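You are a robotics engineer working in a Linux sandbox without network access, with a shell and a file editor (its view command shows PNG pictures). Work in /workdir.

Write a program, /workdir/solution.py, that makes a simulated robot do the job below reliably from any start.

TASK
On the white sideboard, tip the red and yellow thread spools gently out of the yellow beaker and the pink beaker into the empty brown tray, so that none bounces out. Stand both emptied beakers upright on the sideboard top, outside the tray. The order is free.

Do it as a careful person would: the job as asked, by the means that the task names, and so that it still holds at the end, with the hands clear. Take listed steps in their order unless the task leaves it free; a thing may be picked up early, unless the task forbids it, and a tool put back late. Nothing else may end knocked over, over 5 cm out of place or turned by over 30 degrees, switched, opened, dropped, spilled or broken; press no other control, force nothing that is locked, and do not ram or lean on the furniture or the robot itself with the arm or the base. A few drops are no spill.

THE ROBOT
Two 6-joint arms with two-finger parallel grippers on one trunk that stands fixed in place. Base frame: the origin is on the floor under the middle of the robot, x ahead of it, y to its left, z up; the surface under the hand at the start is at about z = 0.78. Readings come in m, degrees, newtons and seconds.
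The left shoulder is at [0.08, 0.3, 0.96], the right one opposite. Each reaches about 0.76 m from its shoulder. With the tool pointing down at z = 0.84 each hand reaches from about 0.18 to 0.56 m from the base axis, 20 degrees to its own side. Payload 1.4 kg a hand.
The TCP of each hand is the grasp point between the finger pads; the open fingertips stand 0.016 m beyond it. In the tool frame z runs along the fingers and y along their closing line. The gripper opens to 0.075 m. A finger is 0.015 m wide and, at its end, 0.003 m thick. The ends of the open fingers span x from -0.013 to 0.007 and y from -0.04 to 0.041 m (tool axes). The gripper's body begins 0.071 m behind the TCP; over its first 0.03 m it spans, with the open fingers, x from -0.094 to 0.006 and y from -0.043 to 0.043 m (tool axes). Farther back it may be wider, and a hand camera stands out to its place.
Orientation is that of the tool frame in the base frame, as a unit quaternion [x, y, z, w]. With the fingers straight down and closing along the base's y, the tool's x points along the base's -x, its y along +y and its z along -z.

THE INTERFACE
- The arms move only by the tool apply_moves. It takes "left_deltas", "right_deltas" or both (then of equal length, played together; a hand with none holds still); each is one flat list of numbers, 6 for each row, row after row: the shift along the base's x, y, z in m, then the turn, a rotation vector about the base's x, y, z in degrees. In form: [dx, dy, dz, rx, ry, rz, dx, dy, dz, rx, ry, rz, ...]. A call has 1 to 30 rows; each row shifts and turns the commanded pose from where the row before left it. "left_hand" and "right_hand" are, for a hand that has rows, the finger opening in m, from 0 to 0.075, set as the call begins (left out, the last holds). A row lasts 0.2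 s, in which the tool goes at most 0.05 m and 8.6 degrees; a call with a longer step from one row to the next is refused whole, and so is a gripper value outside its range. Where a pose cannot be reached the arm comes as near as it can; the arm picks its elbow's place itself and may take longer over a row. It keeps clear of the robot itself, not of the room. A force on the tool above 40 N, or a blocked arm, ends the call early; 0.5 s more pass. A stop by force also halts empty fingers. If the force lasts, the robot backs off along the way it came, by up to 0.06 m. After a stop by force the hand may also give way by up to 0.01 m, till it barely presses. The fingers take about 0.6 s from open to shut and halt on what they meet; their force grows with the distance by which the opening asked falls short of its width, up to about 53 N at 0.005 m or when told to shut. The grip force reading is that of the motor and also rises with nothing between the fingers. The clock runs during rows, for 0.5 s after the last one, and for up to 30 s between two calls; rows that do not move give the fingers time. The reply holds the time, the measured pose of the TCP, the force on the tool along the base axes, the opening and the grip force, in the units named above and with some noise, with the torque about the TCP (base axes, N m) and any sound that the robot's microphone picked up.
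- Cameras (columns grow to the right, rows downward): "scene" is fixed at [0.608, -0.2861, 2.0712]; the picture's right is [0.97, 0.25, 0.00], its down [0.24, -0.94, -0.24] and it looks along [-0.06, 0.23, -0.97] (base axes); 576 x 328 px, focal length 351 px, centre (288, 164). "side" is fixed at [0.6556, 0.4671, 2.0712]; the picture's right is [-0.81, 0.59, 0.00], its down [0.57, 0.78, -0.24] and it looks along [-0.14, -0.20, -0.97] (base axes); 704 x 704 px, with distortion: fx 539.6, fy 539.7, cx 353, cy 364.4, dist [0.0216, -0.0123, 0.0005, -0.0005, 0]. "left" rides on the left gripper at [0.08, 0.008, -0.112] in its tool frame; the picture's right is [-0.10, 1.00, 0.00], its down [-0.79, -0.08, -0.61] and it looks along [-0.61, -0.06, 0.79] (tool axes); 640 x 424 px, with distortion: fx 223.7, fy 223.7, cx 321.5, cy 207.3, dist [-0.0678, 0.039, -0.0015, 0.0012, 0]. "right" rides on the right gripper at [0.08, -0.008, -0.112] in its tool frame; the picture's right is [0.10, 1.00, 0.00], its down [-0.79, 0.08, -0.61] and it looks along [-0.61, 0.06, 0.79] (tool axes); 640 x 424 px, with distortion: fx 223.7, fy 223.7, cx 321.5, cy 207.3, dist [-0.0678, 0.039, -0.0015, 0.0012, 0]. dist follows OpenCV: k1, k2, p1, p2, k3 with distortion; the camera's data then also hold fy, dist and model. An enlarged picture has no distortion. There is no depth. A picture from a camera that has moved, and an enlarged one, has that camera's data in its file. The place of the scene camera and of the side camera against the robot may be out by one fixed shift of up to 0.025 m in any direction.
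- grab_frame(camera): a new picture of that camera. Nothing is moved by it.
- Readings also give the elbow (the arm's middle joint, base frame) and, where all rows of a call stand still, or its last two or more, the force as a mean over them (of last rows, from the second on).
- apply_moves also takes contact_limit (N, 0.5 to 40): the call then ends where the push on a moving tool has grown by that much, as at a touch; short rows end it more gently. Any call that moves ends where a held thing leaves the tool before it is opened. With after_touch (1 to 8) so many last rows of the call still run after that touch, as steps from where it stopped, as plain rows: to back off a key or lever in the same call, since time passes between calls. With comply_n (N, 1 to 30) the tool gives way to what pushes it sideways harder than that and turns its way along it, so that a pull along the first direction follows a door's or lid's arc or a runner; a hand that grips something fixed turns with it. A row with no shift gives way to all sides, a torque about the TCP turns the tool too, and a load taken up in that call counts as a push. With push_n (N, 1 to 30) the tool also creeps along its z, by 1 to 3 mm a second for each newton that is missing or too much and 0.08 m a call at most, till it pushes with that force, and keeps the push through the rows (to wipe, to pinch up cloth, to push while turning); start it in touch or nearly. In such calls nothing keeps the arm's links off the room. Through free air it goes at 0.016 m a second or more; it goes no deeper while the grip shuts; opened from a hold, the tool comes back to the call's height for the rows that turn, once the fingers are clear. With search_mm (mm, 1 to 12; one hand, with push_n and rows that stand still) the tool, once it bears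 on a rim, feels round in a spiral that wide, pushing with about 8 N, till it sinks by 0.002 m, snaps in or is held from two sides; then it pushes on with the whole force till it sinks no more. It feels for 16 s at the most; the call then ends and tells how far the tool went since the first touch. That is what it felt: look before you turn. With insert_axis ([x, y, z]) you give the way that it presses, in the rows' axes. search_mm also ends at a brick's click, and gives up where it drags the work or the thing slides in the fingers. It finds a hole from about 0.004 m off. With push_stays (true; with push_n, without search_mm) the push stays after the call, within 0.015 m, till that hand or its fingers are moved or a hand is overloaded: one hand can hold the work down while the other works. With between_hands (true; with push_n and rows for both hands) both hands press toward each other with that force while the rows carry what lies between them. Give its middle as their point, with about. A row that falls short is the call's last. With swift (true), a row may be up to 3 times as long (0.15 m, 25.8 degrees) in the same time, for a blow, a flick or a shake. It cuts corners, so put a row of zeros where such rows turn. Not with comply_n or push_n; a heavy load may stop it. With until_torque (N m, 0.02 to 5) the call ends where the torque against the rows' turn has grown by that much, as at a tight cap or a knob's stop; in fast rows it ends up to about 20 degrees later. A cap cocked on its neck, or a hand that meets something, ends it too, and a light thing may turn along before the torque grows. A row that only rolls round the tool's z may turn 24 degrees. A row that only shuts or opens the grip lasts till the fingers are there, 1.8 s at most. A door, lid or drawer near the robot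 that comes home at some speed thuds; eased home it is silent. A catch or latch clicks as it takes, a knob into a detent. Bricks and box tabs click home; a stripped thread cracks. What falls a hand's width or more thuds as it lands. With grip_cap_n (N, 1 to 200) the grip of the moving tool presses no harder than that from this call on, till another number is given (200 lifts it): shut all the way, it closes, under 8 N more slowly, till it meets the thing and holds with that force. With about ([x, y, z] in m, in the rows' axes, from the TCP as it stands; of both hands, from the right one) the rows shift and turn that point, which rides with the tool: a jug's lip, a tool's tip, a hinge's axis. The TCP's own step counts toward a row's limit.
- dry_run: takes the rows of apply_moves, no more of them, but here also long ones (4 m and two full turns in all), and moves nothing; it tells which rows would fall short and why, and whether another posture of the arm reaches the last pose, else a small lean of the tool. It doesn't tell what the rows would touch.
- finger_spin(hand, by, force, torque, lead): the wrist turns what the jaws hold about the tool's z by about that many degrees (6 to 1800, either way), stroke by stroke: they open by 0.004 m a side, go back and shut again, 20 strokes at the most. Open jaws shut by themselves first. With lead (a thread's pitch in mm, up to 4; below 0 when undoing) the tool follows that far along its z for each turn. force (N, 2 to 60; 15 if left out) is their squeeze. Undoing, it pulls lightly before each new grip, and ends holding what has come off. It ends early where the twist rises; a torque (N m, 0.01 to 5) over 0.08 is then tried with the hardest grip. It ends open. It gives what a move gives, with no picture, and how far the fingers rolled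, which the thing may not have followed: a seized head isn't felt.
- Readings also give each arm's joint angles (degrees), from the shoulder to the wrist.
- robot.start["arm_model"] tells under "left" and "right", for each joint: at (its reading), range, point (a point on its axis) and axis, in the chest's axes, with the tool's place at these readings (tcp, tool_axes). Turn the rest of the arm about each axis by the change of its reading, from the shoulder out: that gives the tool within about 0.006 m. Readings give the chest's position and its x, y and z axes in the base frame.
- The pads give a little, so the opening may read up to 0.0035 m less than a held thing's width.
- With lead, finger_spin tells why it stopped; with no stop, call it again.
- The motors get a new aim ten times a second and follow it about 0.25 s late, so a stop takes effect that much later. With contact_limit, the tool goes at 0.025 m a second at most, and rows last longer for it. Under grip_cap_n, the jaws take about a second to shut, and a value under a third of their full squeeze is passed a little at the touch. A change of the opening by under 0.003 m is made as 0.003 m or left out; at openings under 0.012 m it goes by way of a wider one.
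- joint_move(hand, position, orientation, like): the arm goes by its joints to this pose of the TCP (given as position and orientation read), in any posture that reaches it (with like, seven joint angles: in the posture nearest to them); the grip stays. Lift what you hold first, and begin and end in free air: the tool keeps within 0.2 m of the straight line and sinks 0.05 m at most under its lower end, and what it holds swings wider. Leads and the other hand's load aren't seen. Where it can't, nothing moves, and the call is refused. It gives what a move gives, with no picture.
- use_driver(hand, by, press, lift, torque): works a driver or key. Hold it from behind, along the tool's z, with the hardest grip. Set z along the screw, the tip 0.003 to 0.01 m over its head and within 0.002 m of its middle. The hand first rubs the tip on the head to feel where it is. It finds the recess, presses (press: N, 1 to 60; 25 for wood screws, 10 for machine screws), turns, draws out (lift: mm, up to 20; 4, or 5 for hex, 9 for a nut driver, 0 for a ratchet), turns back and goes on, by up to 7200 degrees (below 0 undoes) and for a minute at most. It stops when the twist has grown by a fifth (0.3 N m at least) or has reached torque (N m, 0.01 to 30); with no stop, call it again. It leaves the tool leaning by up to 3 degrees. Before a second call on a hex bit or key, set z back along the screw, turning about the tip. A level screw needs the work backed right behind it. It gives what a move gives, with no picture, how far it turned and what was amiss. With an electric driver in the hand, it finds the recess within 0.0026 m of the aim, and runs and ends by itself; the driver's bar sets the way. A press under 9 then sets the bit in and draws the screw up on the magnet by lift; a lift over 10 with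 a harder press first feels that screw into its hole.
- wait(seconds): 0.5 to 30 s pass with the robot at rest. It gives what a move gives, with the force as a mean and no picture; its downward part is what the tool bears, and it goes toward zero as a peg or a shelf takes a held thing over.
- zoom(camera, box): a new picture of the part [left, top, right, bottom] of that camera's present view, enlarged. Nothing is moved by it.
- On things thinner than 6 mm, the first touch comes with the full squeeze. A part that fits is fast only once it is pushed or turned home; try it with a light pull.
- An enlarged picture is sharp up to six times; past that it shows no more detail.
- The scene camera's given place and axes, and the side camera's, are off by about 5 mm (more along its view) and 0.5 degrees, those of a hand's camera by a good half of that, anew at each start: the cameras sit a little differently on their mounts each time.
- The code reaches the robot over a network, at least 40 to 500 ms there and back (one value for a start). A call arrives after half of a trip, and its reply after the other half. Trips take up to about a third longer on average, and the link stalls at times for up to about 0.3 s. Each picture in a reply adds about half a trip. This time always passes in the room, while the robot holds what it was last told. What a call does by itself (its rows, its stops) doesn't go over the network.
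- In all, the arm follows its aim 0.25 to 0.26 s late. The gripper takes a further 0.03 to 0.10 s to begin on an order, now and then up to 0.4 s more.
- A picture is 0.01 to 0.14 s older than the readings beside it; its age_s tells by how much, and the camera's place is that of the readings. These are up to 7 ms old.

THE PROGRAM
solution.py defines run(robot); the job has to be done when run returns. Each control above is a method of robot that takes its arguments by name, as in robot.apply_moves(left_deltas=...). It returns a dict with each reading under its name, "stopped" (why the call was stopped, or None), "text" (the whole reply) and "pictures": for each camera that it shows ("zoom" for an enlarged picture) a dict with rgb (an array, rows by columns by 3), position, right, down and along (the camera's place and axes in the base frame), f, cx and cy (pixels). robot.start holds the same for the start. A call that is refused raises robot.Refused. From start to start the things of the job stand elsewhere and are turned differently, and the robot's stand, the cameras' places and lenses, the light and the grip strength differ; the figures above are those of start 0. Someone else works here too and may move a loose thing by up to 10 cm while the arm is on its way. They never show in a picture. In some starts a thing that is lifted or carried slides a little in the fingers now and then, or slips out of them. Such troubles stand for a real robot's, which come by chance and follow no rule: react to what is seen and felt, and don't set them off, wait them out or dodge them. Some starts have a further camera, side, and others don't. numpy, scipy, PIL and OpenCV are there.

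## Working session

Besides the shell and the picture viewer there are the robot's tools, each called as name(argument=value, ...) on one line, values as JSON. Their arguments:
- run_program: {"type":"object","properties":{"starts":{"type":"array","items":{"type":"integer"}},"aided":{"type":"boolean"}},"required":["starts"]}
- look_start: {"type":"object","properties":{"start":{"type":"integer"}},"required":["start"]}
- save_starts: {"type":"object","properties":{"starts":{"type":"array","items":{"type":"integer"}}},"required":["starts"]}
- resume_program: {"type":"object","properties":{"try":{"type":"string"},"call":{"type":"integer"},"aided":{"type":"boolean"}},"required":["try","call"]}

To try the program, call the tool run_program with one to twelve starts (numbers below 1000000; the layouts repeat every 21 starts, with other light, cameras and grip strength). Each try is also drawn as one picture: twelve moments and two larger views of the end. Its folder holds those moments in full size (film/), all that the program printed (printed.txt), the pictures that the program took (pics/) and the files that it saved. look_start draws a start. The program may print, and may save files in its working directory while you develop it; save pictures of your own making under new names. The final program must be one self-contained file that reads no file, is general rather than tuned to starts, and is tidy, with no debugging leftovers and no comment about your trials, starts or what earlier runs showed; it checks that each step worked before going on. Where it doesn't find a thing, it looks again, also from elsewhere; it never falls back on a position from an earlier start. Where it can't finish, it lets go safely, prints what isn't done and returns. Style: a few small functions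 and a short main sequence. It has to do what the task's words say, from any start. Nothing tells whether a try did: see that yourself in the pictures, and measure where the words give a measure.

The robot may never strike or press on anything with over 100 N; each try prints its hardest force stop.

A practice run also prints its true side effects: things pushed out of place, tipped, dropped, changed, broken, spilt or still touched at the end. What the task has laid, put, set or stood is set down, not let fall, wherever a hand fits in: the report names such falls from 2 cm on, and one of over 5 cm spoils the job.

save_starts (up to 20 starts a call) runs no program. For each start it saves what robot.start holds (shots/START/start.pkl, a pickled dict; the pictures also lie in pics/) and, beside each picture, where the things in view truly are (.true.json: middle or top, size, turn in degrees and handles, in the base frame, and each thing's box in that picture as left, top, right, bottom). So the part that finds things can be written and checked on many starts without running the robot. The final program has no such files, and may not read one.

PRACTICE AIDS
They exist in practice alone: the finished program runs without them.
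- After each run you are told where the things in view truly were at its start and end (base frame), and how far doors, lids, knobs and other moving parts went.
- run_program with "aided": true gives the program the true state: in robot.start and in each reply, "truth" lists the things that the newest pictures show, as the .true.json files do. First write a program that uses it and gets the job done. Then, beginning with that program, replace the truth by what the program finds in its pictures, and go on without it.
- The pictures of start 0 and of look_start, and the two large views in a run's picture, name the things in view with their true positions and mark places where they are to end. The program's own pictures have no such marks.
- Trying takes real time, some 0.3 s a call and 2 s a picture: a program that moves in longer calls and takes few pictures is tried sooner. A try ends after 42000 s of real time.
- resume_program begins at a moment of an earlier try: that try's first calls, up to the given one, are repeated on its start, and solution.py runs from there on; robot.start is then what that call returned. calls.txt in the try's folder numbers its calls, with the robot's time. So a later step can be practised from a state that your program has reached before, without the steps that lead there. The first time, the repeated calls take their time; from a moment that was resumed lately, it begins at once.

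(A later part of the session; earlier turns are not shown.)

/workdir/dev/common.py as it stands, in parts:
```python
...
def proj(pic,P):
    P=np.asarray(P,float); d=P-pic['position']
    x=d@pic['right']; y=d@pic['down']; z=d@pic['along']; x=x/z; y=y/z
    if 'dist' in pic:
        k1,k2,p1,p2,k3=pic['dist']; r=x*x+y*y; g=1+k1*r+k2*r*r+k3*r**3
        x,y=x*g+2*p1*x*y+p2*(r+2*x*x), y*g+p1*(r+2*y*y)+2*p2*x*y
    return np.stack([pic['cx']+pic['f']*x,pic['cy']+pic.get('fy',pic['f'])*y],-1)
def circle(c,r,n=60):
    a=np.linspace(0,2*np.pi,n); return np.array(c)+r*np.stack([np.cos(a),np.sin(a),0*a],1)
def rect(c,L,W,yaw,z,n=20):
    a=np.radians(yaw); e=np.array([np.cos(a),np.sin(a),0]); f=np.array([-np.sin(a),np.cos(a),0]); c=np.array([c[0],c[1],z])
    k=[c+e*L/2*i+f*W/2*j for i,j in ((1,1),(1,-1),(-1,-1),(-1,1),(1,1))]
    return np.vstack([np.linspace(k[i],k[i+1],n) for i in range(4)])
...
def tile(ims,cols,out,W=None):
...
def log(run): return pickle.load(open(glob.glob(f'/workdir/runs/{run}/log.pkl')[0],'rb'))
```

View /workdir/dev/t.png

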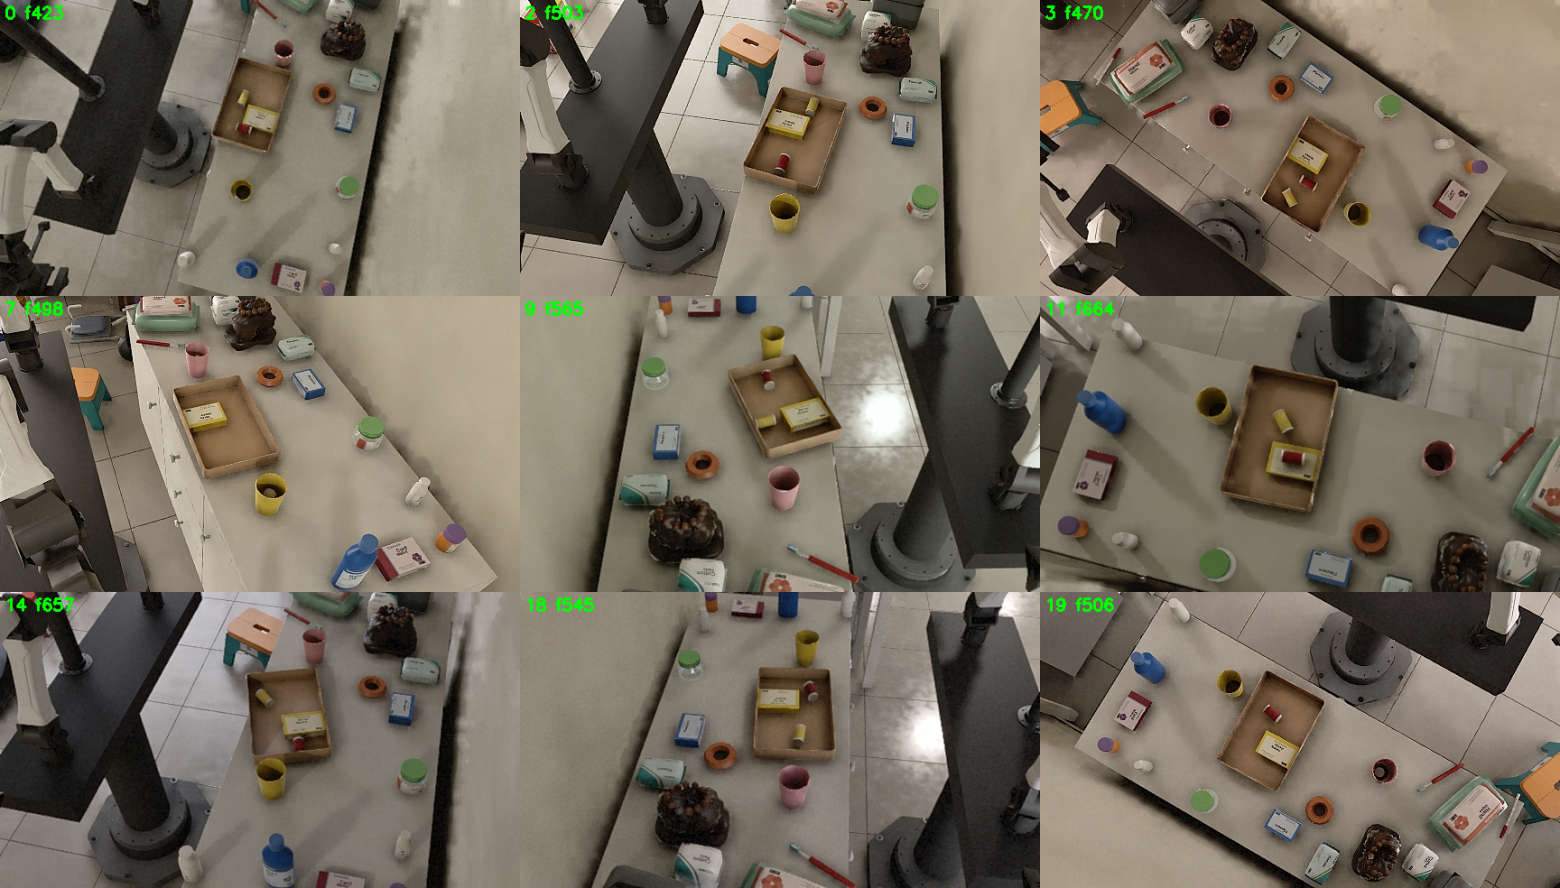

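```bash
cd /workdir/dev && cat > a.py <<'E'
from common import *
def chroma(rgb):
    L=np.log(cv2.GaussianBlur(rgb.astype(np.float32),(0,0),0.7)+6)
    c=np.dstack([L[...,0]-L[...,1],L[...,1]-L[...,2]]); v=L.max(-1)
    m=v>np.percentile(v,40); ref=np.median(c[m],0)
    for _ in range(3):
        m2=m&(np.linalg.norm(c-ref,axis=-1)<0.15); ref=np.median(c[m2],0)
    return c-ref, v-np.median(v[m2]), ref
def mask(pic,P,er):
    m=np.zeros(pic['rgb'].shape[:2],np.uint8)
    if ((P-pic['position'])@pic['along']).min()<0.02: return m>0
    cv2.fillConvexPoly(m,cv2.convexHull(proj(pic,P).astype(np.int32)),1); return cv2.erode(m,np.ones((er,er)))>0
for s in (0,2,3,7,9,11,14,15,18,19):
    lg=log(f'006_start{s}'); print('--',s)
    for e in lg:
        if e['tag'] not in ('beaker','pre','entry','tray') : continue
        pic=e['pic']; c,v,ref=chroma(pic['rgb']); out=f"{e['cam'][:5]:5s} {e['tag']:6s} ref {ref.round(2)}"
        hue=np.degrees(np.arctan2(c[...,1],c[...,0])); sat=np.linalg.norm(c,axis=-1)
        def st(m):
            m=m&(sat>0.12)&(v>-1.3)
            if m.sum()<20: return ''
            return ' h'+'/'.join(f'{x:.0f}' for x in np.percentile(hue[m],[10,50,90]))+' s'+'/'.join(f'{x:.2f}' for x in np.percentile(sat[m],[10,50]))+f' v{np.median(v[m]):.1f}'
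        if e['tag'] in('beaker','pre'):
            bs=[t for t in e['truth'] if 'beaker' in t['name']]
            t=min(bs,key=lambda t:np.linalg.norm(proj(pic,t['centre'])-np.array(pic['rgb'].shape[1::-1])/2)); x,y,_=t['centre']
            out+=(' pink' if y>0 else ' yell')+st(mask(pic,np.vstack([circle([x,y,.78],.024),circle([x,y,.865],.033)]),5))
        else:
            t=[t for t in e['truth'] if 'tray' in t['name']]
            if t: out+=' tray'+st(mask(pic,rect(t[0]['centre'],.3,.2,t[0]['yaw'],.82),3)&(hue<70)&(hue>15))
        if s in (0,3,7,11,15,18) and not (e['tag']=='tray' and e is not lg[2]) and not(e['tag']=='entry' and e['cam']=='right'): print(out)
E
python3 a.py
```

```text
-- 0
scene tray   ref [0.06 0.16] tray h45/51/57 s0.29/0.38 v-0.4
scene beaker ref [0.07 0.15] pink h-9/2/24 s0.20/0.37 v-0.4
left  pre    ref [0.06 0.17] pink h-35/-25/-8 s0.32/0.38 v-0.1
left  entry  ref [0.07 0.17] tray h40/49/55 s0.29/0.44 v-0.6
scene beaker ref [0.06 0.18] yell h67/75/82 s0.28/0.69 v-0.6
right pre    ref [0.05 0.16] yell h81/83/83 s0.76/1.16 v-0.3
-- 2
-- 3
scene tray   ref [0.15 0.2 ] tray h47/53/55 s0.37/0.46 v-0.4
scene beaker ref [0.16 0.19] pink h-16/7/30 s0.24/0.41 v-0.7
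left  pre    ref [0.09 0.18] pink h-31/-25/-15 s0.31/0.37 v0.0
left  entry  ref [0.09 0.17] tray h37/48/54 s0.40/0.54 v-0.7
scene beaker ref [0.14 0.21] yell h65/73/82 s0.37/0.54 v-0.6
right pre    ref [0.1  0.21] yell h82/83/84 s0.85/1.16 v-0.3
-- 7
scene tray   ref [0.1  0.18] tray h47/51/56 s0.33/0.39 v-0.3
scene beaker ref [0.11 0.17] pink h-16/-10/4 s0.29/0.37 v-0.1
left  pre    ref [0.09 0.2 ] pink h-37/-27/-18 s0.27/0.36 v0.1
-- 9
-- 11
scene tray   ref [0.07 0.19] tray h46/51/55 s0.32/0.39 v-0.3
scene beaker ref [0.08 0.19] pink h-17/1/35 s0.19/0.40 v-0.7
left  pre    ref [0.05 0.18] pink h-32/-19/-14 s0.35/0.41 v-0.2
left  entry  ref [0.05 0.16] tray h43/51/57 s0.24/0.46 v-0.5
scene beaker ref [0.07 0.2 ] yell h64/74/82 s0.27/0.79 v-0.6
right pre    ref [0.07 0.2 ] yell h81/83/84 s0.92/1.20 v-0.2
-- 14
-- 15
scene tray   ref [-0.01  0.01] tray h46/50/54 s0.36/0.42 v-0.3
scene beaker ref [-0. -0.] pink h-20/-5/12 s0.25/0.33 v-0.7
left  pre    ref [0.04 0.14] pink h-36/-30/-21 s0.34/0.39 v0.1
left  entry  ref [0.03 0.12] tray h39/47/52 s0.36/0.46 v-0.6
scene beaker ref [-0.01  0.02] yell h72/81/83 s0.43/0.86 v-0.3
right pre    ref [0.06 0.12] yell h82/83/84 s0.74/1.19 v-0.1
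-- 18
scene tray   ref [0.08 0.11] tray h44/50/56 s0.29/0.37 v-0.3
scene beaker ref [0.08 0.1 ] pink h-24/-16/9 s0.21/0.37 v-0.1
left  pre    ref [0.02 0.12] pink h-32/-28/-23 s0.37/0.40 v-0.2
left  entry  ref [0.01 0.06] tray h42/49/54 s0.35/0.49 v-0.6
scene beaker ref [0.07 0.11] yell h74/82/84 s0.80/1.20 v-0.2
right pre    ref [0.05 0.14] yell h82/83/84 s0.92/1.15 v-0.1
-- 19
```

```bash
cd /workdir; ls -la . dev; cat dev/motion.py; cat dev/exp2.py
```

```text
.:
total 48
drwxr-xr-x  7 agent agent  4096 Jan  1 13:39 .
drwxr-xr-x 22 root  root   4096 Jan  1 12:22 ..
drwxr-xr-x  2 agent agent  4096 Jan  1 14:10 dev
drwxr-xr-x  2 agent agent  4096 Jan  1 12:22 pics
drwxr-xr-x 15 agent agent  4096 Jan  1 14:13 runs
drwxr-xr-x 42 agent agent  4096 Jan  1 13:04 shots
-rw-r--r--  1 agent agent 14158 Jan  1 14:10 solution.py
drwxr-xr-x  3 agent agent  4096 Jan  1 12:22 start0
-rw-r--r--  1 agent agent   759 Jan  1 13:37 survey.py

dev:
total 8992
drwxr-xr-x 2 agent agent    4096 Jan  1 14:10 .
drwxr-xr-x 7 agent agent    4096 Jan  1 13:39 ..
-rw-r--r-- 1 agent agent    1916 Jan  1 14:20 a.py
-rw-r--r-- 1 agent agent    2877 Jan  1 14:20 common.py
-rw-r--r-- 1 agent agent    4045 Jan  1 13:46 exp1.py
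-rw-r--r-- 1 agent agent    7949 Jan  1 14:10 exp2.py
-rw-r--r-- 1 agent agent    1586 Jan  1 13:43 kin.py
-rw-r--r-- 1 agent agent 3546816 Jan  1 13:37 m1.png
-rw-r--r-- 1 agent agent 3489517 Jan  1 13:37 m2.png
-rw-r--r-- 1 agent agent     654 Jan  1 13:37 mont.py
-rw-r--r-- 1 agent agent    6209 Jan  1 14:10 motion.py
-rw-r--r-- 1 agent agent 2121106 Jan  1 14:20 t.png
-rw-r--r-- 1 agent agent     625 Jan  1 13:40 tile.py
import cv2
import numpy as np
from scipy import ndimage
from scipy.spatial.transform import Rotation

UP = np.array([0.0, 0.0, 1.0])
TOP = 0.78
BEAKER_HEIGHT, FOOT_RADIUS, RIM_RADIUS = 0.085, 0.025, 0.033
TRAY_SIZE, TRAY_HEIGHT, TRAY_FLOOR = np.array([0.30, 0.20]), 0.04, 0.004
GRASP_HEIGHT, GRASP_PITCH = 0.06, 26.0
OPEN = 0.075
LEVEL = np.array([[0.0, 0, 1], [0, 1, 0], [-1, 0, 0]])
CELL = 0.004
GRID = np.stack(np.meshgrid(np.arange(0.2, 0.95, CELL), np.arange(-0.6, 0.6, CELL), indexing="ij"), -1)

class Trouble(Exception):
    pass

def unit(v):
    return v / np.linalg.norm(v, axis=-1, keepdims=True)

def euler(order, *angles):
    angles = np.stack(np.broadcast_arrays(*angles), -1)
    turns = Rotation.from_euler(order, angles.reshape(-1, len(order)), degrees=True)
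    return turns.as_matrix().reshape(angles.shape[:-1] + (3, 3))

def heading_of(v):
    return np.degrees(np.arctan2(v[..., 1], v[..., 0]))

def ring(radius, height, count):
    a = np.linspace(0, 2 * np.pi, count, endpoint=False)
    return np.stack([radius * np.cos(a), radius * np.sin(a), np.full(count, height)], 1)

HAND = np.vstack(
    [[(x, side * y, z) for side in (-1, 1) for x, y, z in (
        (0.007, 0.04, 0.016), (-0.013, 0.04, 0.016), (0.006, 0.05, -0.025), (0.006, 0.06, -0.065),
        (-0.045, 0.045, -0.04), (-0.07, 0.05, -0.058), (-0.094, 0.055, -0.066), (-0.094, 0.033, -0.066),
        (-0.085, 0.015, -0.085), (0.102, 0.018, -0.118), (0.088, 0.018, -0.136), (0.05, 0.008, -0.12))],
     ring(0.033, -0.13, 6) + [-0.044, 0, 0], ring(0.07, -0.17, 8) + [-0.044, 0, 0]])

class Arm:
    def __init__(self, robot, side):
        self.robot, self.side = robot, side
        self.outward = 1 if side == "left" else -1
        model = robot.start["arm_model"][side]
        used = np.any(model["axis"], axis=1)
        point = np.array(model["point"])[used] + robot.start["chest position"]
        tcp = np.array(model["tcp"]) + robot.start["chest position"]
        tool = Rotation.from_matrix(np.transpose(model["tool_axes"])).as_matrix()
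        wrist = point[5] + tool[:, 2] * ((point[4] - point[5]) @ tool[:, 2])
        self.base = np.r_[point[0, :2], point[1, 2]]
        self.links = np.linalg.norm(np.diff([self.base, *point[1:4], wrist], axis=0), axis=1)
        self.wrist_to_tcp = tool.T @ (tcp - wrist)
        now = self.angles(tcp, tool)
        link = euler("ZY", now[0], now[1:4].sum())
        axes = np.array([UP, link[:, 1], link[:, 1], link[:, 1], link[:, 2], tool[:, 2]])
        sign = np.sign((np.array(model["axis"])[used] * axes).sum(1))
        span = np.array(model["range"])[used] - np.array(model["at"])[used, None]
        self.limits = np.sort(now[:, None] + sign[:, None] * span, axis=1)
        self.limits[2, 0] = max(self.limits[2, 0], 10.0)
        self.read(robot.start)
        self.command = self.pose

    def angles(self, position, turn):
        """Inverse kinematics for one pose or an array of poses; NaN beyond the arm's reach."""
        offset, upper, fore, hand = self.links
        wrist = position - turn @ self.wrist_to_tcp - self.base
        swing = heading_of(wrist)
        m = euler("Z", -swing) @ turn @ LEVEL.T
        pitch = np.arctan2(-m[..., 2, 0], m[..., 0, 0]) 
        pitch = (pitch + np.pi / 2) % (2 * np.pi) - np.pi / 2
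        yaw = np.arcsin(np.clip(m[..., 1, 0], -1, 1))
        roll = np.arctan2(-m[..., 1, 2], m[..., 1, 1])
        ahead = np.hypot(wrist[..., 0], wrist[..., 1]) - offset - hand * np.cos(pitch)
        below = -wrist[..., 2] - hand * np.sin(pitch)
        cosine = (ahead ** 2 + below ** 2 - upper ** 2 - fore ** 2) / (2 * upper * fore)
        elbow = np.arccos(np.where(np.abs(cosine) < 1, cosine, np.nan))
        shoulder = np.arctan2(below, ahead) - np.arctan2(fore * np.sin(elbow), upper + fore * np.cos(elbow))
        return np.stack([swing, *np.degrees([shoulder, elbow, pitch - shoulder - elbow, yaw, roll])], -1)

    def pose_at(self, angles):
        """Forward kinematics: the TCP's position and turn."""
        pitches = np.cumsum([0, *angles[1:4]])
        wrist = self.base + self.links @ euler("ZY", angles[0], pitches)[:, :, 0]
        turn = euler("Z", angles[0]) @ euler("YZX", pitches[-1], *angles[4:]) @ LEVEL
        return wrist + turn @ self.wrist_to_tcp, turn

    def slack(self, position, turn):
        """Degrees left to the nearest joint limit; negative where the pose can't be reached."""
        angles = self.angles(position, turn)
        room = np.minimum(angles - self.limits[:, 0], self.limits[:, 1] - angles)
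        return np.nan_to_num(room.min(-1), nan=-90)

    def read(self, reply):
        self.reply = reply
        self.pose = (np.array(reply[self.side + "_position"]),
                     Rotation.from_quat(reply[self.side + "_orientation"]).as_matrix())
        self.width = reply[self.side + "_width"]

    def follow(self, poses, step=0.025, turn_step=6.0, rest=2, **options):
        """Runs straight through the poses, then rests for some rows."""
        rows, (position, turn) = [], self.command
        for next_position, next_turn in poses:
            shift = next_position - position
            spin = Rotation.from_matrix(next_turn @ turn.T).as_rotvec(degrees=True)
            count = int(max(np.linalg.norm(shift) / step, np.linalg.norm(spin) / turn_step)) + 1
            rows += [np.r_[shift, spin] / count] * count
            position, turn = next_position, next_turn
        rows += [np.zeros(6)] * rest
        for first in range(0, len(rows), 30):
            deltas = {self.side + "_deltas": np.ravel(rows[first:first + 30]).tolist()}
            reply = self.robot.apply_moves(**deltas, **options)
            self.read(reply)
            if reply["stopped"]:
                self.command = self.pose
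                raise Trouble(f"the {self.side} arm was stopped: {reply['stopped']}")
        self.command = position, turn

    def sweep(self, start, end):
        """Poses along the even turn of all joints from one pose to another."""
        first, last = self.angles(*start), self.angles(*end)
        count = int(np.abs(last - first).max() / 5) + 2
        return [self.pose_at(angles) for angles in np.linspace(first, last, count)[1:]]
import pickle
def cells(xy):
    i = np.round((xy - GRID[0, 0]) / CELL).astype(int)
    return np.clip(i[..., 0], 0, GRID.shape[0] - 1), np.clip(i[..., 1], 0, GRID.shape[1] - 1)
def inside(c, yaw, size):
    loc = (GRID - c[:2]) @ euler("Z", yaw)[:2, :2]
    return (np.array(size) / 2 - np.abs(loc)).min(-1)
def plan_pour(arm, foot, frame, heights, room):
    tilts = np.array([88., 98, 106, 114, 124])
    lips = GRID[::3, ::3][room[::3, ::3] > 0.01]
    head, roll = [a.ravel() for a in np.meshgrid(np.arange(0, 360, 10.), [-30., -15, 0, 15, 30])]
    tipped = euler("ZY", head[:, None], tilts)
    turn = tipped @ euler("Z", roll)[:, None] @ frame.T
    lip = turn @ foot + tipped @ [RIM_RADIUS, 0, BEAKER_HEIGHT]
    rough = np.c_[lips, np.full(len(lips), TOP + 0.03)][:, None] - lip[:, 3]
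    i, j = np.nonzero(arm.slack(rough, turn[:, 3]) > 0)
    cup = np.vstack([ring(r, h, 12) for r, h in np.linspace([FOOT_RADIUS, 0], [RIM_RADIUS, BEAKER_HEIGHT], 4)])
    pts = np.vstack([HAND, foot + cup @ frame.T])
    off = (pts @ np.swapaxes(turn, -1, -2) - lip[:, :, None])[j]
    z = (heights[cells(lips[i, None, None] + off[..., :2])] - off[..., 2]).max(-1) + 0.014
    z[:, 0] = np.maximum(z[:, 0] + 0.01, TOP + 0.065)
    pos = np.concatenate([np.broadcast_to(lips[i, None], z.shape + (2,)), z[..., None]], -1) - lip[j]
    slack = arm.slack(pos, turn[j]).min(1)
    way = euler("Z", head)[j, :2, 0]
    land = np.min([room[cells(lips[i] + s * way)] for s in (0.01, 0.035, 0.06)], 0)
    cost = z[:, 3] - TOP + 0.3 * (z[:, 2] - TOP) + 1.5 * np.maximum(0.045 - land, 0) + 0.002 * np.maximum(10 - slack, 0) + 1e-4 * np.abs(roll[j]) + (slack < 2)
    b = np.argmin(cost)
    print('plan lip', lips[i[b]].round(3), 'head', head[j[b]], 'roll', roll[j[b]], 'z', (z[b] - TOP).round(3), 'land', land[b].round(3), 'slack', slack[b].round(), 'cost', cost[b].round(3))
    return list(zip(pos[b], turn[j[b]]))
def pix(pic, P):
    d = P - pic['position']; return np.stack([pic['cx'] + pic['f'] * (d @ pic['right']) / (d @ pic['along']), pic['cy'] + pic['f'] * (d @ pic['down']) / (d @ pic['along'])], -1)
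def run(robot):
    log = []; st = robot.start
    arms = [Arm(robot, s) for s in ('left', 'right')]
    def things(r): return r['truth']['things'] if isinstance(r['truth'], dict) else r['truth']
    def shot(cam, tag, P=None, arm=None):
        pic = st['pictures'][cam]; H, W = pic['rgb'].shape[:2]
        box = [0, 0, W, H]
        if P is not None:
            uv = pix(pic, P); box = np.clip(np.r_[uv.min(0), uv.max(0)], 0, [W, H, W, H]).round().astype(int).tolist()
        r = robot.zoom(camera=cam, box=box)
        log.append(dict(tag=tag, cam=cam, pic=r['pictures']['zoom'], truth=things(r), pose=arm.pose if arm else None, width=arm.width if arm else None))
        return things(r)
    def park(a, lift):
        up = (a.command[0] + lift * UP, a.command[1])
        t = euler("ZY", 80 * a.outward, 55)
        a.follow([up] + a.sweep(up, (a.base + euler("Z", 80 * a.outward) @ [0.27, 0, 0.04], t @ LEVEL)), step=0.045, turn_step=8, rest=0)
    def box(c, dx, dy): return np.array([[c[0] + i * dx, c[1] + j * dy, z] for i in (-1, 1) for j in (-1, 1) for z in (TOP, TOP + 0.08)])
    for a in arms: park(a, 0.08)
    th = shot('scene', 'area', box([0.55, 0], 0.22, 0.45))
    th2 = shot('side', 'area', box([0.55, 0], 0.22, 0.45))
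    try:
      for a in arms:
        tray = [t for t in th if 'tray' in t['name']][0]
        shot('scene', 'tray', box(tray['centre'], 0.18, 0.18))
        bs = sorted([np.array(t['centre']) for t in th if 'beaker' in t['name']], key=lambda c: -c[1] * a.outward)
        shot('scene', 'beaker', box(bs[0], 0.06, 0.06))
        d = inside(np.array(tray['centre']), tray['yaw'], TRAY_SIZE)
        heights = np.where(d > -0.003, np.where(d < 0.01, TOP + 0.04, TOP + 0.004), TOP)
        for t in th + th2:
            if 'sticky' in t['name'] or 'spool' in t['name']:
                if inside(np.array(tray['centre']), tray['yaw'], TRAY_SIZE)[cells(np.array(t['centre'][:2]))] > 0:
                    m = inside(np.array(t['centre']), t['yaw'], np.maximum(t['size'][:2], 0.05)) > 0
                    heights[m] = np.maximum(heights[m], TOP + 0.03)
        room = ndimage.distance_transform_edt((d > 0) & (heights < TOP + 0.01)) * CELL
        heights[np.linalg.norm(GRID - bs[1][:2], axis=-1) < 0.04] = TOP + 0.09
        heights = ndimage.grey_dilation(heights, size=(7, 7))
        foot = np.r_[bs[0][:2], TOP]
        def aimed(back, up, pitch):
            az = heading_of(foot - a.base)
            return foot + euler("Z", az) @ [-back, 0, GRASP_HEIGHT + up], euler("ZY", az, pitch) @ LEVEL
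        def settle(p, R):
            a.follow([(p, R)], rest=4); e0 = a.pose[0] - p
            a.follow([(a.command[0] - e0, R)], rest=4)
            print('  settle', (e0 * 1000).round(1), ((a.pose[0] - p) * 1000).round(1))
        hi = aimed(0.1, 0.13, 60)
        a.follow(a.sweep(a.command, hi), step=0.045, turn_step=8); shot(a.side, 'high', arm=a)
        a.follow([aimed(0.09, 0.06, 40)]); th = shot(a.side, 'look', arm=a)
        b = min([np.array(t['centre']) for t in th if 'beaker' in t['name']], key=lambda c: np.linalg.norm(c - bs[0]))
        if np.linalg.norm(b - bs[0]) > 0.003: print('MOVED', b - bs[0])
        foot = np.r_[b[:2], TOP]
        settle(*aimed(0.06, 0.025, GRASP_PITCH)); shot(a.side, 'pre', arm=a)
        settle(*aimed(0, 0, GRASP_PITCH)); th = shot(a.side, 'at', arm=a)
        a.follow([], rest=6, grip_cap_n=15, **{a.side + '_hand': 0.0})
        th = shot(a.side, 'gripped', arm=a); print('width', a.width, a.reply[a.side + '_gripper_force'])
        b = min([np.array(t['centre']) for t in th if 'beaker' in t['name']], key=lambda c: np.linalg.norm(c - bs[0]))
        p, R = a.pose; ft = R.T @ (np.r_[b[:2], TOP] - p); frame = R.T @ euler("Z", heading_of(R[:, 2]))
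        g = a.command
        def report(tag, th):
            p, R = a.pose; c = p + R @ (ft + frame[:, 2] * 0.043)
            t = min([t for t in th if 'beaker' in t['name']], key=lambda t: np.linalg.norm(c - t['centre']))
            print(tag, 'true-read', ((t['centre'] - c) * 1000).round(), 'tilt', t['tilt'], np.degrees(np.arccos((R @ frame)[2, 2])).round(), 'lag', ((p - a.command[0]) * 1000).round(), 'w', a.width, [(s['centre'], s['tilt']) for s in th if 'spool' in s['name'] and np.linalg.norm(c - s['centre']) < 0.15])
        lifted = (g[0] + 0.08 * UP, g[1])
        a.follow([lifted], step=0.015); report('lifted', shot(a.side, 'lifted', arm=a))
        poses = plan_pour(a, ft, frame, heights, room)
        path = a.sweep(lifted, poses[0]); n = int(len(path) * 0.6)
        a.follow(path[:n]); report('mid', shot(a.side, 'mid', arm=a))
        a.follow(path[n:]); report('entry', shot(a.side, 'entry', arm=a))
        a.follow(poses[1:3], step=0.008, turn_step=2); report('T106', shot(a.side, 'T106', arm=a))
        a.follow(poses[3:], step=0.008, turn_step=1, rest=4); report('T124', shot(a.side, 'T124', arm=a))
        a.follow([(poses[-1][0] + 0.03 * UP, poses[-1][1]), poses[0]] + a.sweep(poses[0], lifted))
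        settle(g[0] + 0.008 * UP, g[1]); report('above', shot(a.side, 'above', arm=a))
        a.follow([(a.command[0] - 0.01 * UP, g[1])], step=0.004)
        a.follow([], rest=4, **{a.side + '_hand': OPEN})
        a.follow([aimed(0.07, 0.035, GRASP_PITCH + 5)], step=0.015); shot(a.side, 'stood', arm=a)
        a.follow([hi]); shot(a.side, 'high2', arm=a)
        park(a, 0)
        th = shot('scene', 'area', box([0.55, 0], 0.22, 0.45))
      shot('scene', 'tray', box(tray['centre'], 0.18, 0.18)); shot('side', 'tray', box(tray['centre'], 0.18, 0.18))
    except Trouble as e:
        print('TROUBLE', e, a.reply['text'][-300:]); shot(a.side, 'trouble', arm=a); print([(t['name'], t['centre'], t['tilt']) for t in shot('side', 'trouble', box([0.55, 0], 0.22, 0.45)) if 'beaker' in t['name'] or 'spool' in t['name']])
    pickle.dump(log, open('log.pkl', 'wb'))
```

```bash
cd /workdir; cat dev/common.py; ls runs; ls shots/0 shots/0/pics; nproc; free -g; python3 -c "import cv2, scipy, numpy; print(cv2.__version__, scipy.__version__, numpy.__version__)"
```

```text
import pickle, json, glob, cv2, numpy as np
from scipy.spatial.transform import Rotation as Rot
def start(s): return pickle.load(open(f'/workdir/shots/{s}/start.pkl','rb'))
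def truth(s):
    th={}
    for f in glob.glob(f'/workdir/shots/{s}/pics/*.true.json'):
        for t in json.load(open(f))['things']:
            th[(t['name'],tuple(t.get('centre',t.get('top'))))]=t
    return list(th.values())
def loadpic(path):
    d=json.load(open(path[:-4]+'.json'))
    d={k:(np.array(v) if isinstance(v,list) else v) for k,v in d.items()}
    d['rgb']=cv2.imread(path)[:,:,::-1].copy(); return d
def proj(pic,P):
    P=np.asarray(P,float); d=P-pic['position']
    x=d@pic['right']; y=d@pic['down']; z=d@pic['along']; x=x/z; y=y/z
    if 'dist' in pic:
        k1,k2,p1,p2,k3=pic['dist']; r=x*x+y*y; g=1+k1*r+k2*r*r+k3*r**3
        x,y=x*g+2*p1*x*y+p2*(r+2*x*x), y*g+p1*(r+2*y*y)+2*p2*x*y
    return np.stack([pic['cx']+pic['f']*x,pic['cy']+pic.get('fy',pic['f'])*y],-1)
def circle(c,r,n=60):
    a=np.linspace(0,2*np.pi,n); return np.array(c)+r*np.stack([np.cos(a),np.sin(a),0*a],1)
def rect(c,L,W,yaw,z,n=20):
    a=np.radians(yaw); e=np.array([np.cos(a),np.sin(a),0]); f=np.array([-np.sin(a),np.cos(a),0]); c=np.array([c[0],c[1],z])
    k=[c+e*L/2*i+f*W/2*j for i,j in ((1,1),(1,-1),(-1,-1),(-1,1),(1,1))]
    return np.vstack([np.linspace(k[i],k[i+1],n) for i in range(4)])
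def draw(im,pic,P,col=(0,255,0),sc=1):
    ok=(P-pic['position'])@pic['along']>0.02
    uv=proj(pic,P)
    for i in range(len(P)-1):
        if ok[i] and ok[i+1] and np.abs(uv[i:i+2]).max()<3000:
            cv2.line(im,tuple(np.round(uv[i]*sc*16).astype(int)),tuple(np.round(uv[i+1]*sc*16).astype(int)),col,1,cv2.LINE_AA,4)
def bright(im,g=0.7): return (255*(im/255.)**g).astype(np.uint8)
def tile(ims,cols,out,W=None):
    if W: ims=[cv2.resize(i,(W,int(i.shape[0]*W/i.shape[1])),interpolation=cv2.INTER_AREA) for i in ims]
    ims=[i if i.ndim==3 else np.dstack([i]*3) for i in ims]
    W=max(i.shape[1] for i in ims); ims=list(ims)
    while len(ims)%cols: ims.append(np.zeros((1,W,3),np.uint8))
    rows=[]
    for i in range(0,len(ims),cols):
        r=ims[i:i+cols]; H=max(x.shape[0] for x in r)
        rows.append(np.hstack([cv2.copyMakeBorder(x,0,H-x.shape[0],0,W-x.shape[1],0) for x in r]))
    cv2.imwrite(out,np.vstack(rows)[:,:,::-1])
def overlay(pic,s):
    im=bright(pic['rgb']).copy()
    for t in truth(s):
        if t['name']=='plastic beaker':
            c=t['centre']; draw(im,pic,circle([c[0],c[1],0.865],0.034)); draw(im,pic,circle([c[0],c[1],0.78],0.024))
        if 'tray' in t['name']:
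            draw(im,pic,rect(t['centre'],0.3,0.2,t['yaw'],0.82))
        if t['name']=='sideboard top':
            draw(im,pic,rect(t['top'],*t['size'],t['yaw'],0.78,60),(0,255,255))
    return im
def log(run): return pickle.load(open(glob.glob(f'/workdir/runs/{run}/log.pkl')[0],'rb'))
003_start0
004_start1
005_start1
006_start0
006_start11
006_start14
006_start15
006_start18
006_start19
006_start2
006_start3
006_start7
006_start9
shots/0:
pics
start.pkl

shots/0/pics:
000_left.json
000_left.png
000_left.true.json
000_right.json
000_right.png
000_right.true.json
000_scene.json
000_scene.png
000_scene.true.json
000_side.json
000_side.png
000_side.true.json
2
               total        used        free      shared  buff/cache   available
Mem:               3           0           3           0           0           3
Swap:              0           0           0
4.12.0 1.16.1 2.3.5
```

```bash
cd /workdir/dev; cat a.py; cat > v1.py <<'E'
from common import *
ims=[]
for s in (0,2,3,7,9,11,14,15,18,19):
    L=log(f'006_start{s}')
    e=[e for e in L if e['tag']=='area' and e['cam']=='scene'][0]
    p=e['pic']; print(s,p['rgb'].shape,np.round(p['position'],2),np.round(p['along'],2),round(p['f']), [k for k in p])
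    ims.append(p['rgb'])
tile(ims,3,'t.png',W=620)
L=log('006_start0'); print([(e['tag'],e['cam'],e['pic']['rgb'].shape) for e in L]); 
for t in L[0]['truth']: print(t)
E
python3 v1.py
```

```text
from common import *
def chroma(rgb):
    L=np.log(cv2.GaussianBlur(rgb.astype(np.float32),(0,0),0.7)+6)
    c=np.dstack([L[...,0]-L[...,1],L[...,1]-L[...,2]]); v=L.max(-1)
    m=v>np.percentile(v,40); ref=np.median(c[m],0)
    for _ in range(3):
        m2=m&(np.linalg.norm(c-ref,axis=-1)<0.15); ref=np.median(c[m2],0)
    return c-ref, v-np.median(v[m2]), ref
def mask(pic,P,er):
    m=np.zeros(pic['rgb'].shape[:2],np.uint8)
    if ((P-pic['position'])@pic['along']).min()<0.02: return m>0
    cv2.fillConvexPoly(m,cv2.convexHull(proj(pic,P).astype(np.int32)),1); return cv2.erode(m,np.ones((er,er)))>0
for s in (0,2,3,7,9,11,14,15,18,19):
    lg=log(f'006_start{s}'); print('--',s)
    for e in lg:
        if e['tag'] not in ('beaker','pre','entry','tray') : continue
        pic=e['pic']; c,v,ref=chroma(pic['rgb']); out=f"{e['cam'][:5]:5s} {e['tag']:6s} ref {ref.round(2)}"
        hue=np.degrees(np.arctan2(c[...,1],c[...,0])); sat=np.linalg.norm(c,axis=-1)
        def st(m):
            m=m&(sat>0.12)&(v>-1.3)
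            if m.sum()<20: return ''
            return ' h'+'/'.join(f'{x:.0f}' for x in np.percentile(hue[m],[10,50,90]))+' s'+'/'.join(f'{x:.2f}' for x in np.percentile(sat[m],[10,50]))+f' v{np.median(v[m]):.1f}'
        if e['tag'] in('beaker','pre'):
            bs=[t for t in e['truth'] if 'beaker' in t['name']]
            t=min(bs,key=lambda t:np.linalg.norm(proj(pic,t['centre'])-np.array(pic['rgb'].shape[1::-1])/2)); x,y,_=t['centre']
            out+=(' pink' if y>0 else ' yell')+st(mask(pic,np.vstack([circle([x,y,.78],.024),circle([x,y,.865],.033)]),5))
        else:
            t=[t for t in e['truth'] if 'tray' in t['name']]
            if t: out+=' tray'+st(mask(pic,rect(t[0]['centre'],.3,.2,t[0]['yaw'],.82),3)&(hue<70)&(hue>15))
        if s in (0,3,7,11,15,18) and not (e['tag']=='tray' and e is not lg[2]) and not(e['tag']=='entry' and e['cam']=='right'): print(out)
0 (328, 576, 3) [ 0.61 -0.29  2.07] [-0.06  0.23 -0.97] 423 ['position', 'right', 'down', 'along', 'f', 'cx', 'cy', 'age_s', 'rgb']
2 (328, 576, 3) [ 0.68 -0.8   1.81] [-0.09  0.56 -0.82] 503 ['position', 'right', 'down', 'along', 'f', 'cx', 'cy', 'age_s', 'rgb']
3 (328, 576, 3) [0.39 0.06 2.12] [ 0.08  0.06 -1.  ] 470 ['position', 'right', 'down', 'along', 'f', 'cx', 'cy', 'age_s', 'rgb']
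7 (328, 576, 3) [ 0.17 -0.79  1.71] [ 0.2   0.6  -0.78] 498 ['position', 'right', 'down', 'along', 'f', 'cx', 'cy', 'age_s', 'rgb']
9 (328, 576, 3) [0.6  0.88 1.76] [-0.01 -0.61 -0.79] 565 ['position', 'right', 'down', 'along', 'f', 'cx', 'cy', 'age_s', 'rgb']
11 (328, 576, 3) [0.83 0.17 2.1 ] [-0.21 -0.05 -0.98] 664 ['position', 'right', 'down', 'along', 'f', 'cx', 'cy', 'age_s', 'rgb']
14 (328, 576, 3) [ 0.85 -1.04  1.98] [-0.14  0.65 -0.75] 657 ['position', 'right', 'down', 'along', 'f', 'cx', 'cy', 'age_s', 'rgb']
15 (328, 576, 3) [0.29 0.11 2.09] [ 0.09 -0.16 -0.98] 451 ['position', 'right', 'down', 'along', 'f', 'cx', 'cy', 'age_s', 'rgb']
18 (328, 576, 3) [0.52 0.9  1.74] [ 0.08 -0.64 -0.76] 545 ['position', 'right', 'down', 'along', 'f', 'cx', 'cy', 'age_s', 'rgb']
19 (328, 576, 3) [0.68 0.08 2.12] [-0.07 -0.04 -1.  ] 506 ['position', 'right', 'down', 'along', 'f', 'cx', 'cy', 'age_s', 'rgb']
[('area', 'scene', (328, 576, 3)), ('area', 'side', (704, 704, 3)), ('tray', 'scene', (328, 576, 3)), ('beaker', 'scene', (328, 576, 3)), ('high', 'left', (422, 640, 3)), ('look', 'left', (422, 640, 3)), ('pre', 'left', (422, 640, 3)), ('at', 'left', (422, 640, 3)), ('gripped', 'left', (422, 640, 3)), ('lifted', 'left', (422, 640, 3)), ('mid', 'left', (422, 640, 3)), ('entry', 'left', (422, 640, 3)), ('T106', 'left', (422, 640, 3)), ('T124', 'left', (422, 640, 3)), ('above', 'left', (422, 640, 3)), ('stood', 'left', (422, 640, 3)), ('high2', 'left', (422, 640, 3)), ('area', 'scene', (328, 576, 3)), ('tray', 'scene', (328, 576, 3)), ('beaker', 'scene', (328, 576, 3)), ('high', 'right', (422, 640, 3)), ('look', 'right', (422, 640, 3)), ('pre', 'right', (422, 640, 3)), ('at', 'right', (422, 640, 3)), ('gripped', 'right', (422, 640, 3)), ('lifted', 'right', (422, 640, 3)), ('mid',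 'right', (422, 640, 3)), ('entry', 'right', (422, 640, 3)), ('T106', 'right', (422, 640, 3)), ('T124', 'right', (422, 640, 3)), ('above', 'right', (422, 640, 3)), ('stood', 'right', (422, 640, 3)), ('high2', 'right', (422, 640, 3)), ('area', 'scene', (328, 576, 3)), ('tray', 'scene', (328, 576, 3)), ('tray', 'side', (704, 704, 3))]
{'name': 'plastic beaker', 'centre': [0.52, -0.2, 0.823], 'size': [0.07, 0.067, 0.085], 'yaw': 0.0, 'tilt': 0, 'foot_top_z': [0.78, 0.865]}
{'name': 'catch-all tray', 'centre': [0.475, 0.098, 0.8], 'size': [0.3, 0.2, 0.04], 'yaw': -93.0, 'tilt': 0, 'foot_top_z': [0.78, 0.82]}
{'name': 'thread spool', 'centre': [0.52, -0.2, 0.809], 'size': [0.028, 0.028, 0.05], 'yaw': 0.0, 'tilt': 0, 'foot_top_z': [0.784, 0.834]}
{'name': 'sideboard top', 'top': [0.652, 0.095, 0.78], 'size': [1.19, 0.475], 'yaw': -90.0}
{'name': 'plastic beaker', 'centre': [0.52, 0.3, 0.823], 'size': [0.07, 0.067, 0.085], 'yaw': 0.0, 'tilt': 0, 'foot_top_z': [0.78, 0.865]}
{'name': 'thread spool', 'centre': [0.52, 0.3, 0.809], 'size': [0.028, 0.028, 0.05], 'yaw': 0.0, 'tilt': 0, 'foot_top_z': [0.784, 0.834]}
{'name': 'hand sanitiser bottle', 'centre': [0.41, -0.445, 0.83], 'size': [0.042, 0.042, 0.1], 'yaw': -60.0, 'tilt': 0, 'foot_top_z': [0.78, 0.88]}
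{'name': 'toothbrush', 'centre': [0.451, 0.46, 0.787], 'size': [0.16, 0.013, 0.015], 'yaw': -30.0, 'tilt': 0, 'foot_top_z': [0.78, 0.795]}
{'name': 'ballpoint pen', 'centre': [0.45, 0.687, 0.784], 'size': [0.14, 0.009, 0.01], 'yaw': 5.0, 'tilt': 30, 'foot_top_z': [0.777, 0.792]}
{'name': 'hand wipes pack', 'centre': [0.505, 0.57, 0.85], 'size': [0.147, 0.088, 0.03], 'yaw': -15.0, 'tilt': 0, 'foot_top_z': [0.835, 0.865]}
{'name': 'baby wipes pack', 'centre': [0.505, 0.57, 0.807], 'size': [0.196, 0.118, 0.055], 'yaw': 160.0, 'tilt': 0, 'foot_top_z': [0.78, 0.835]}
```

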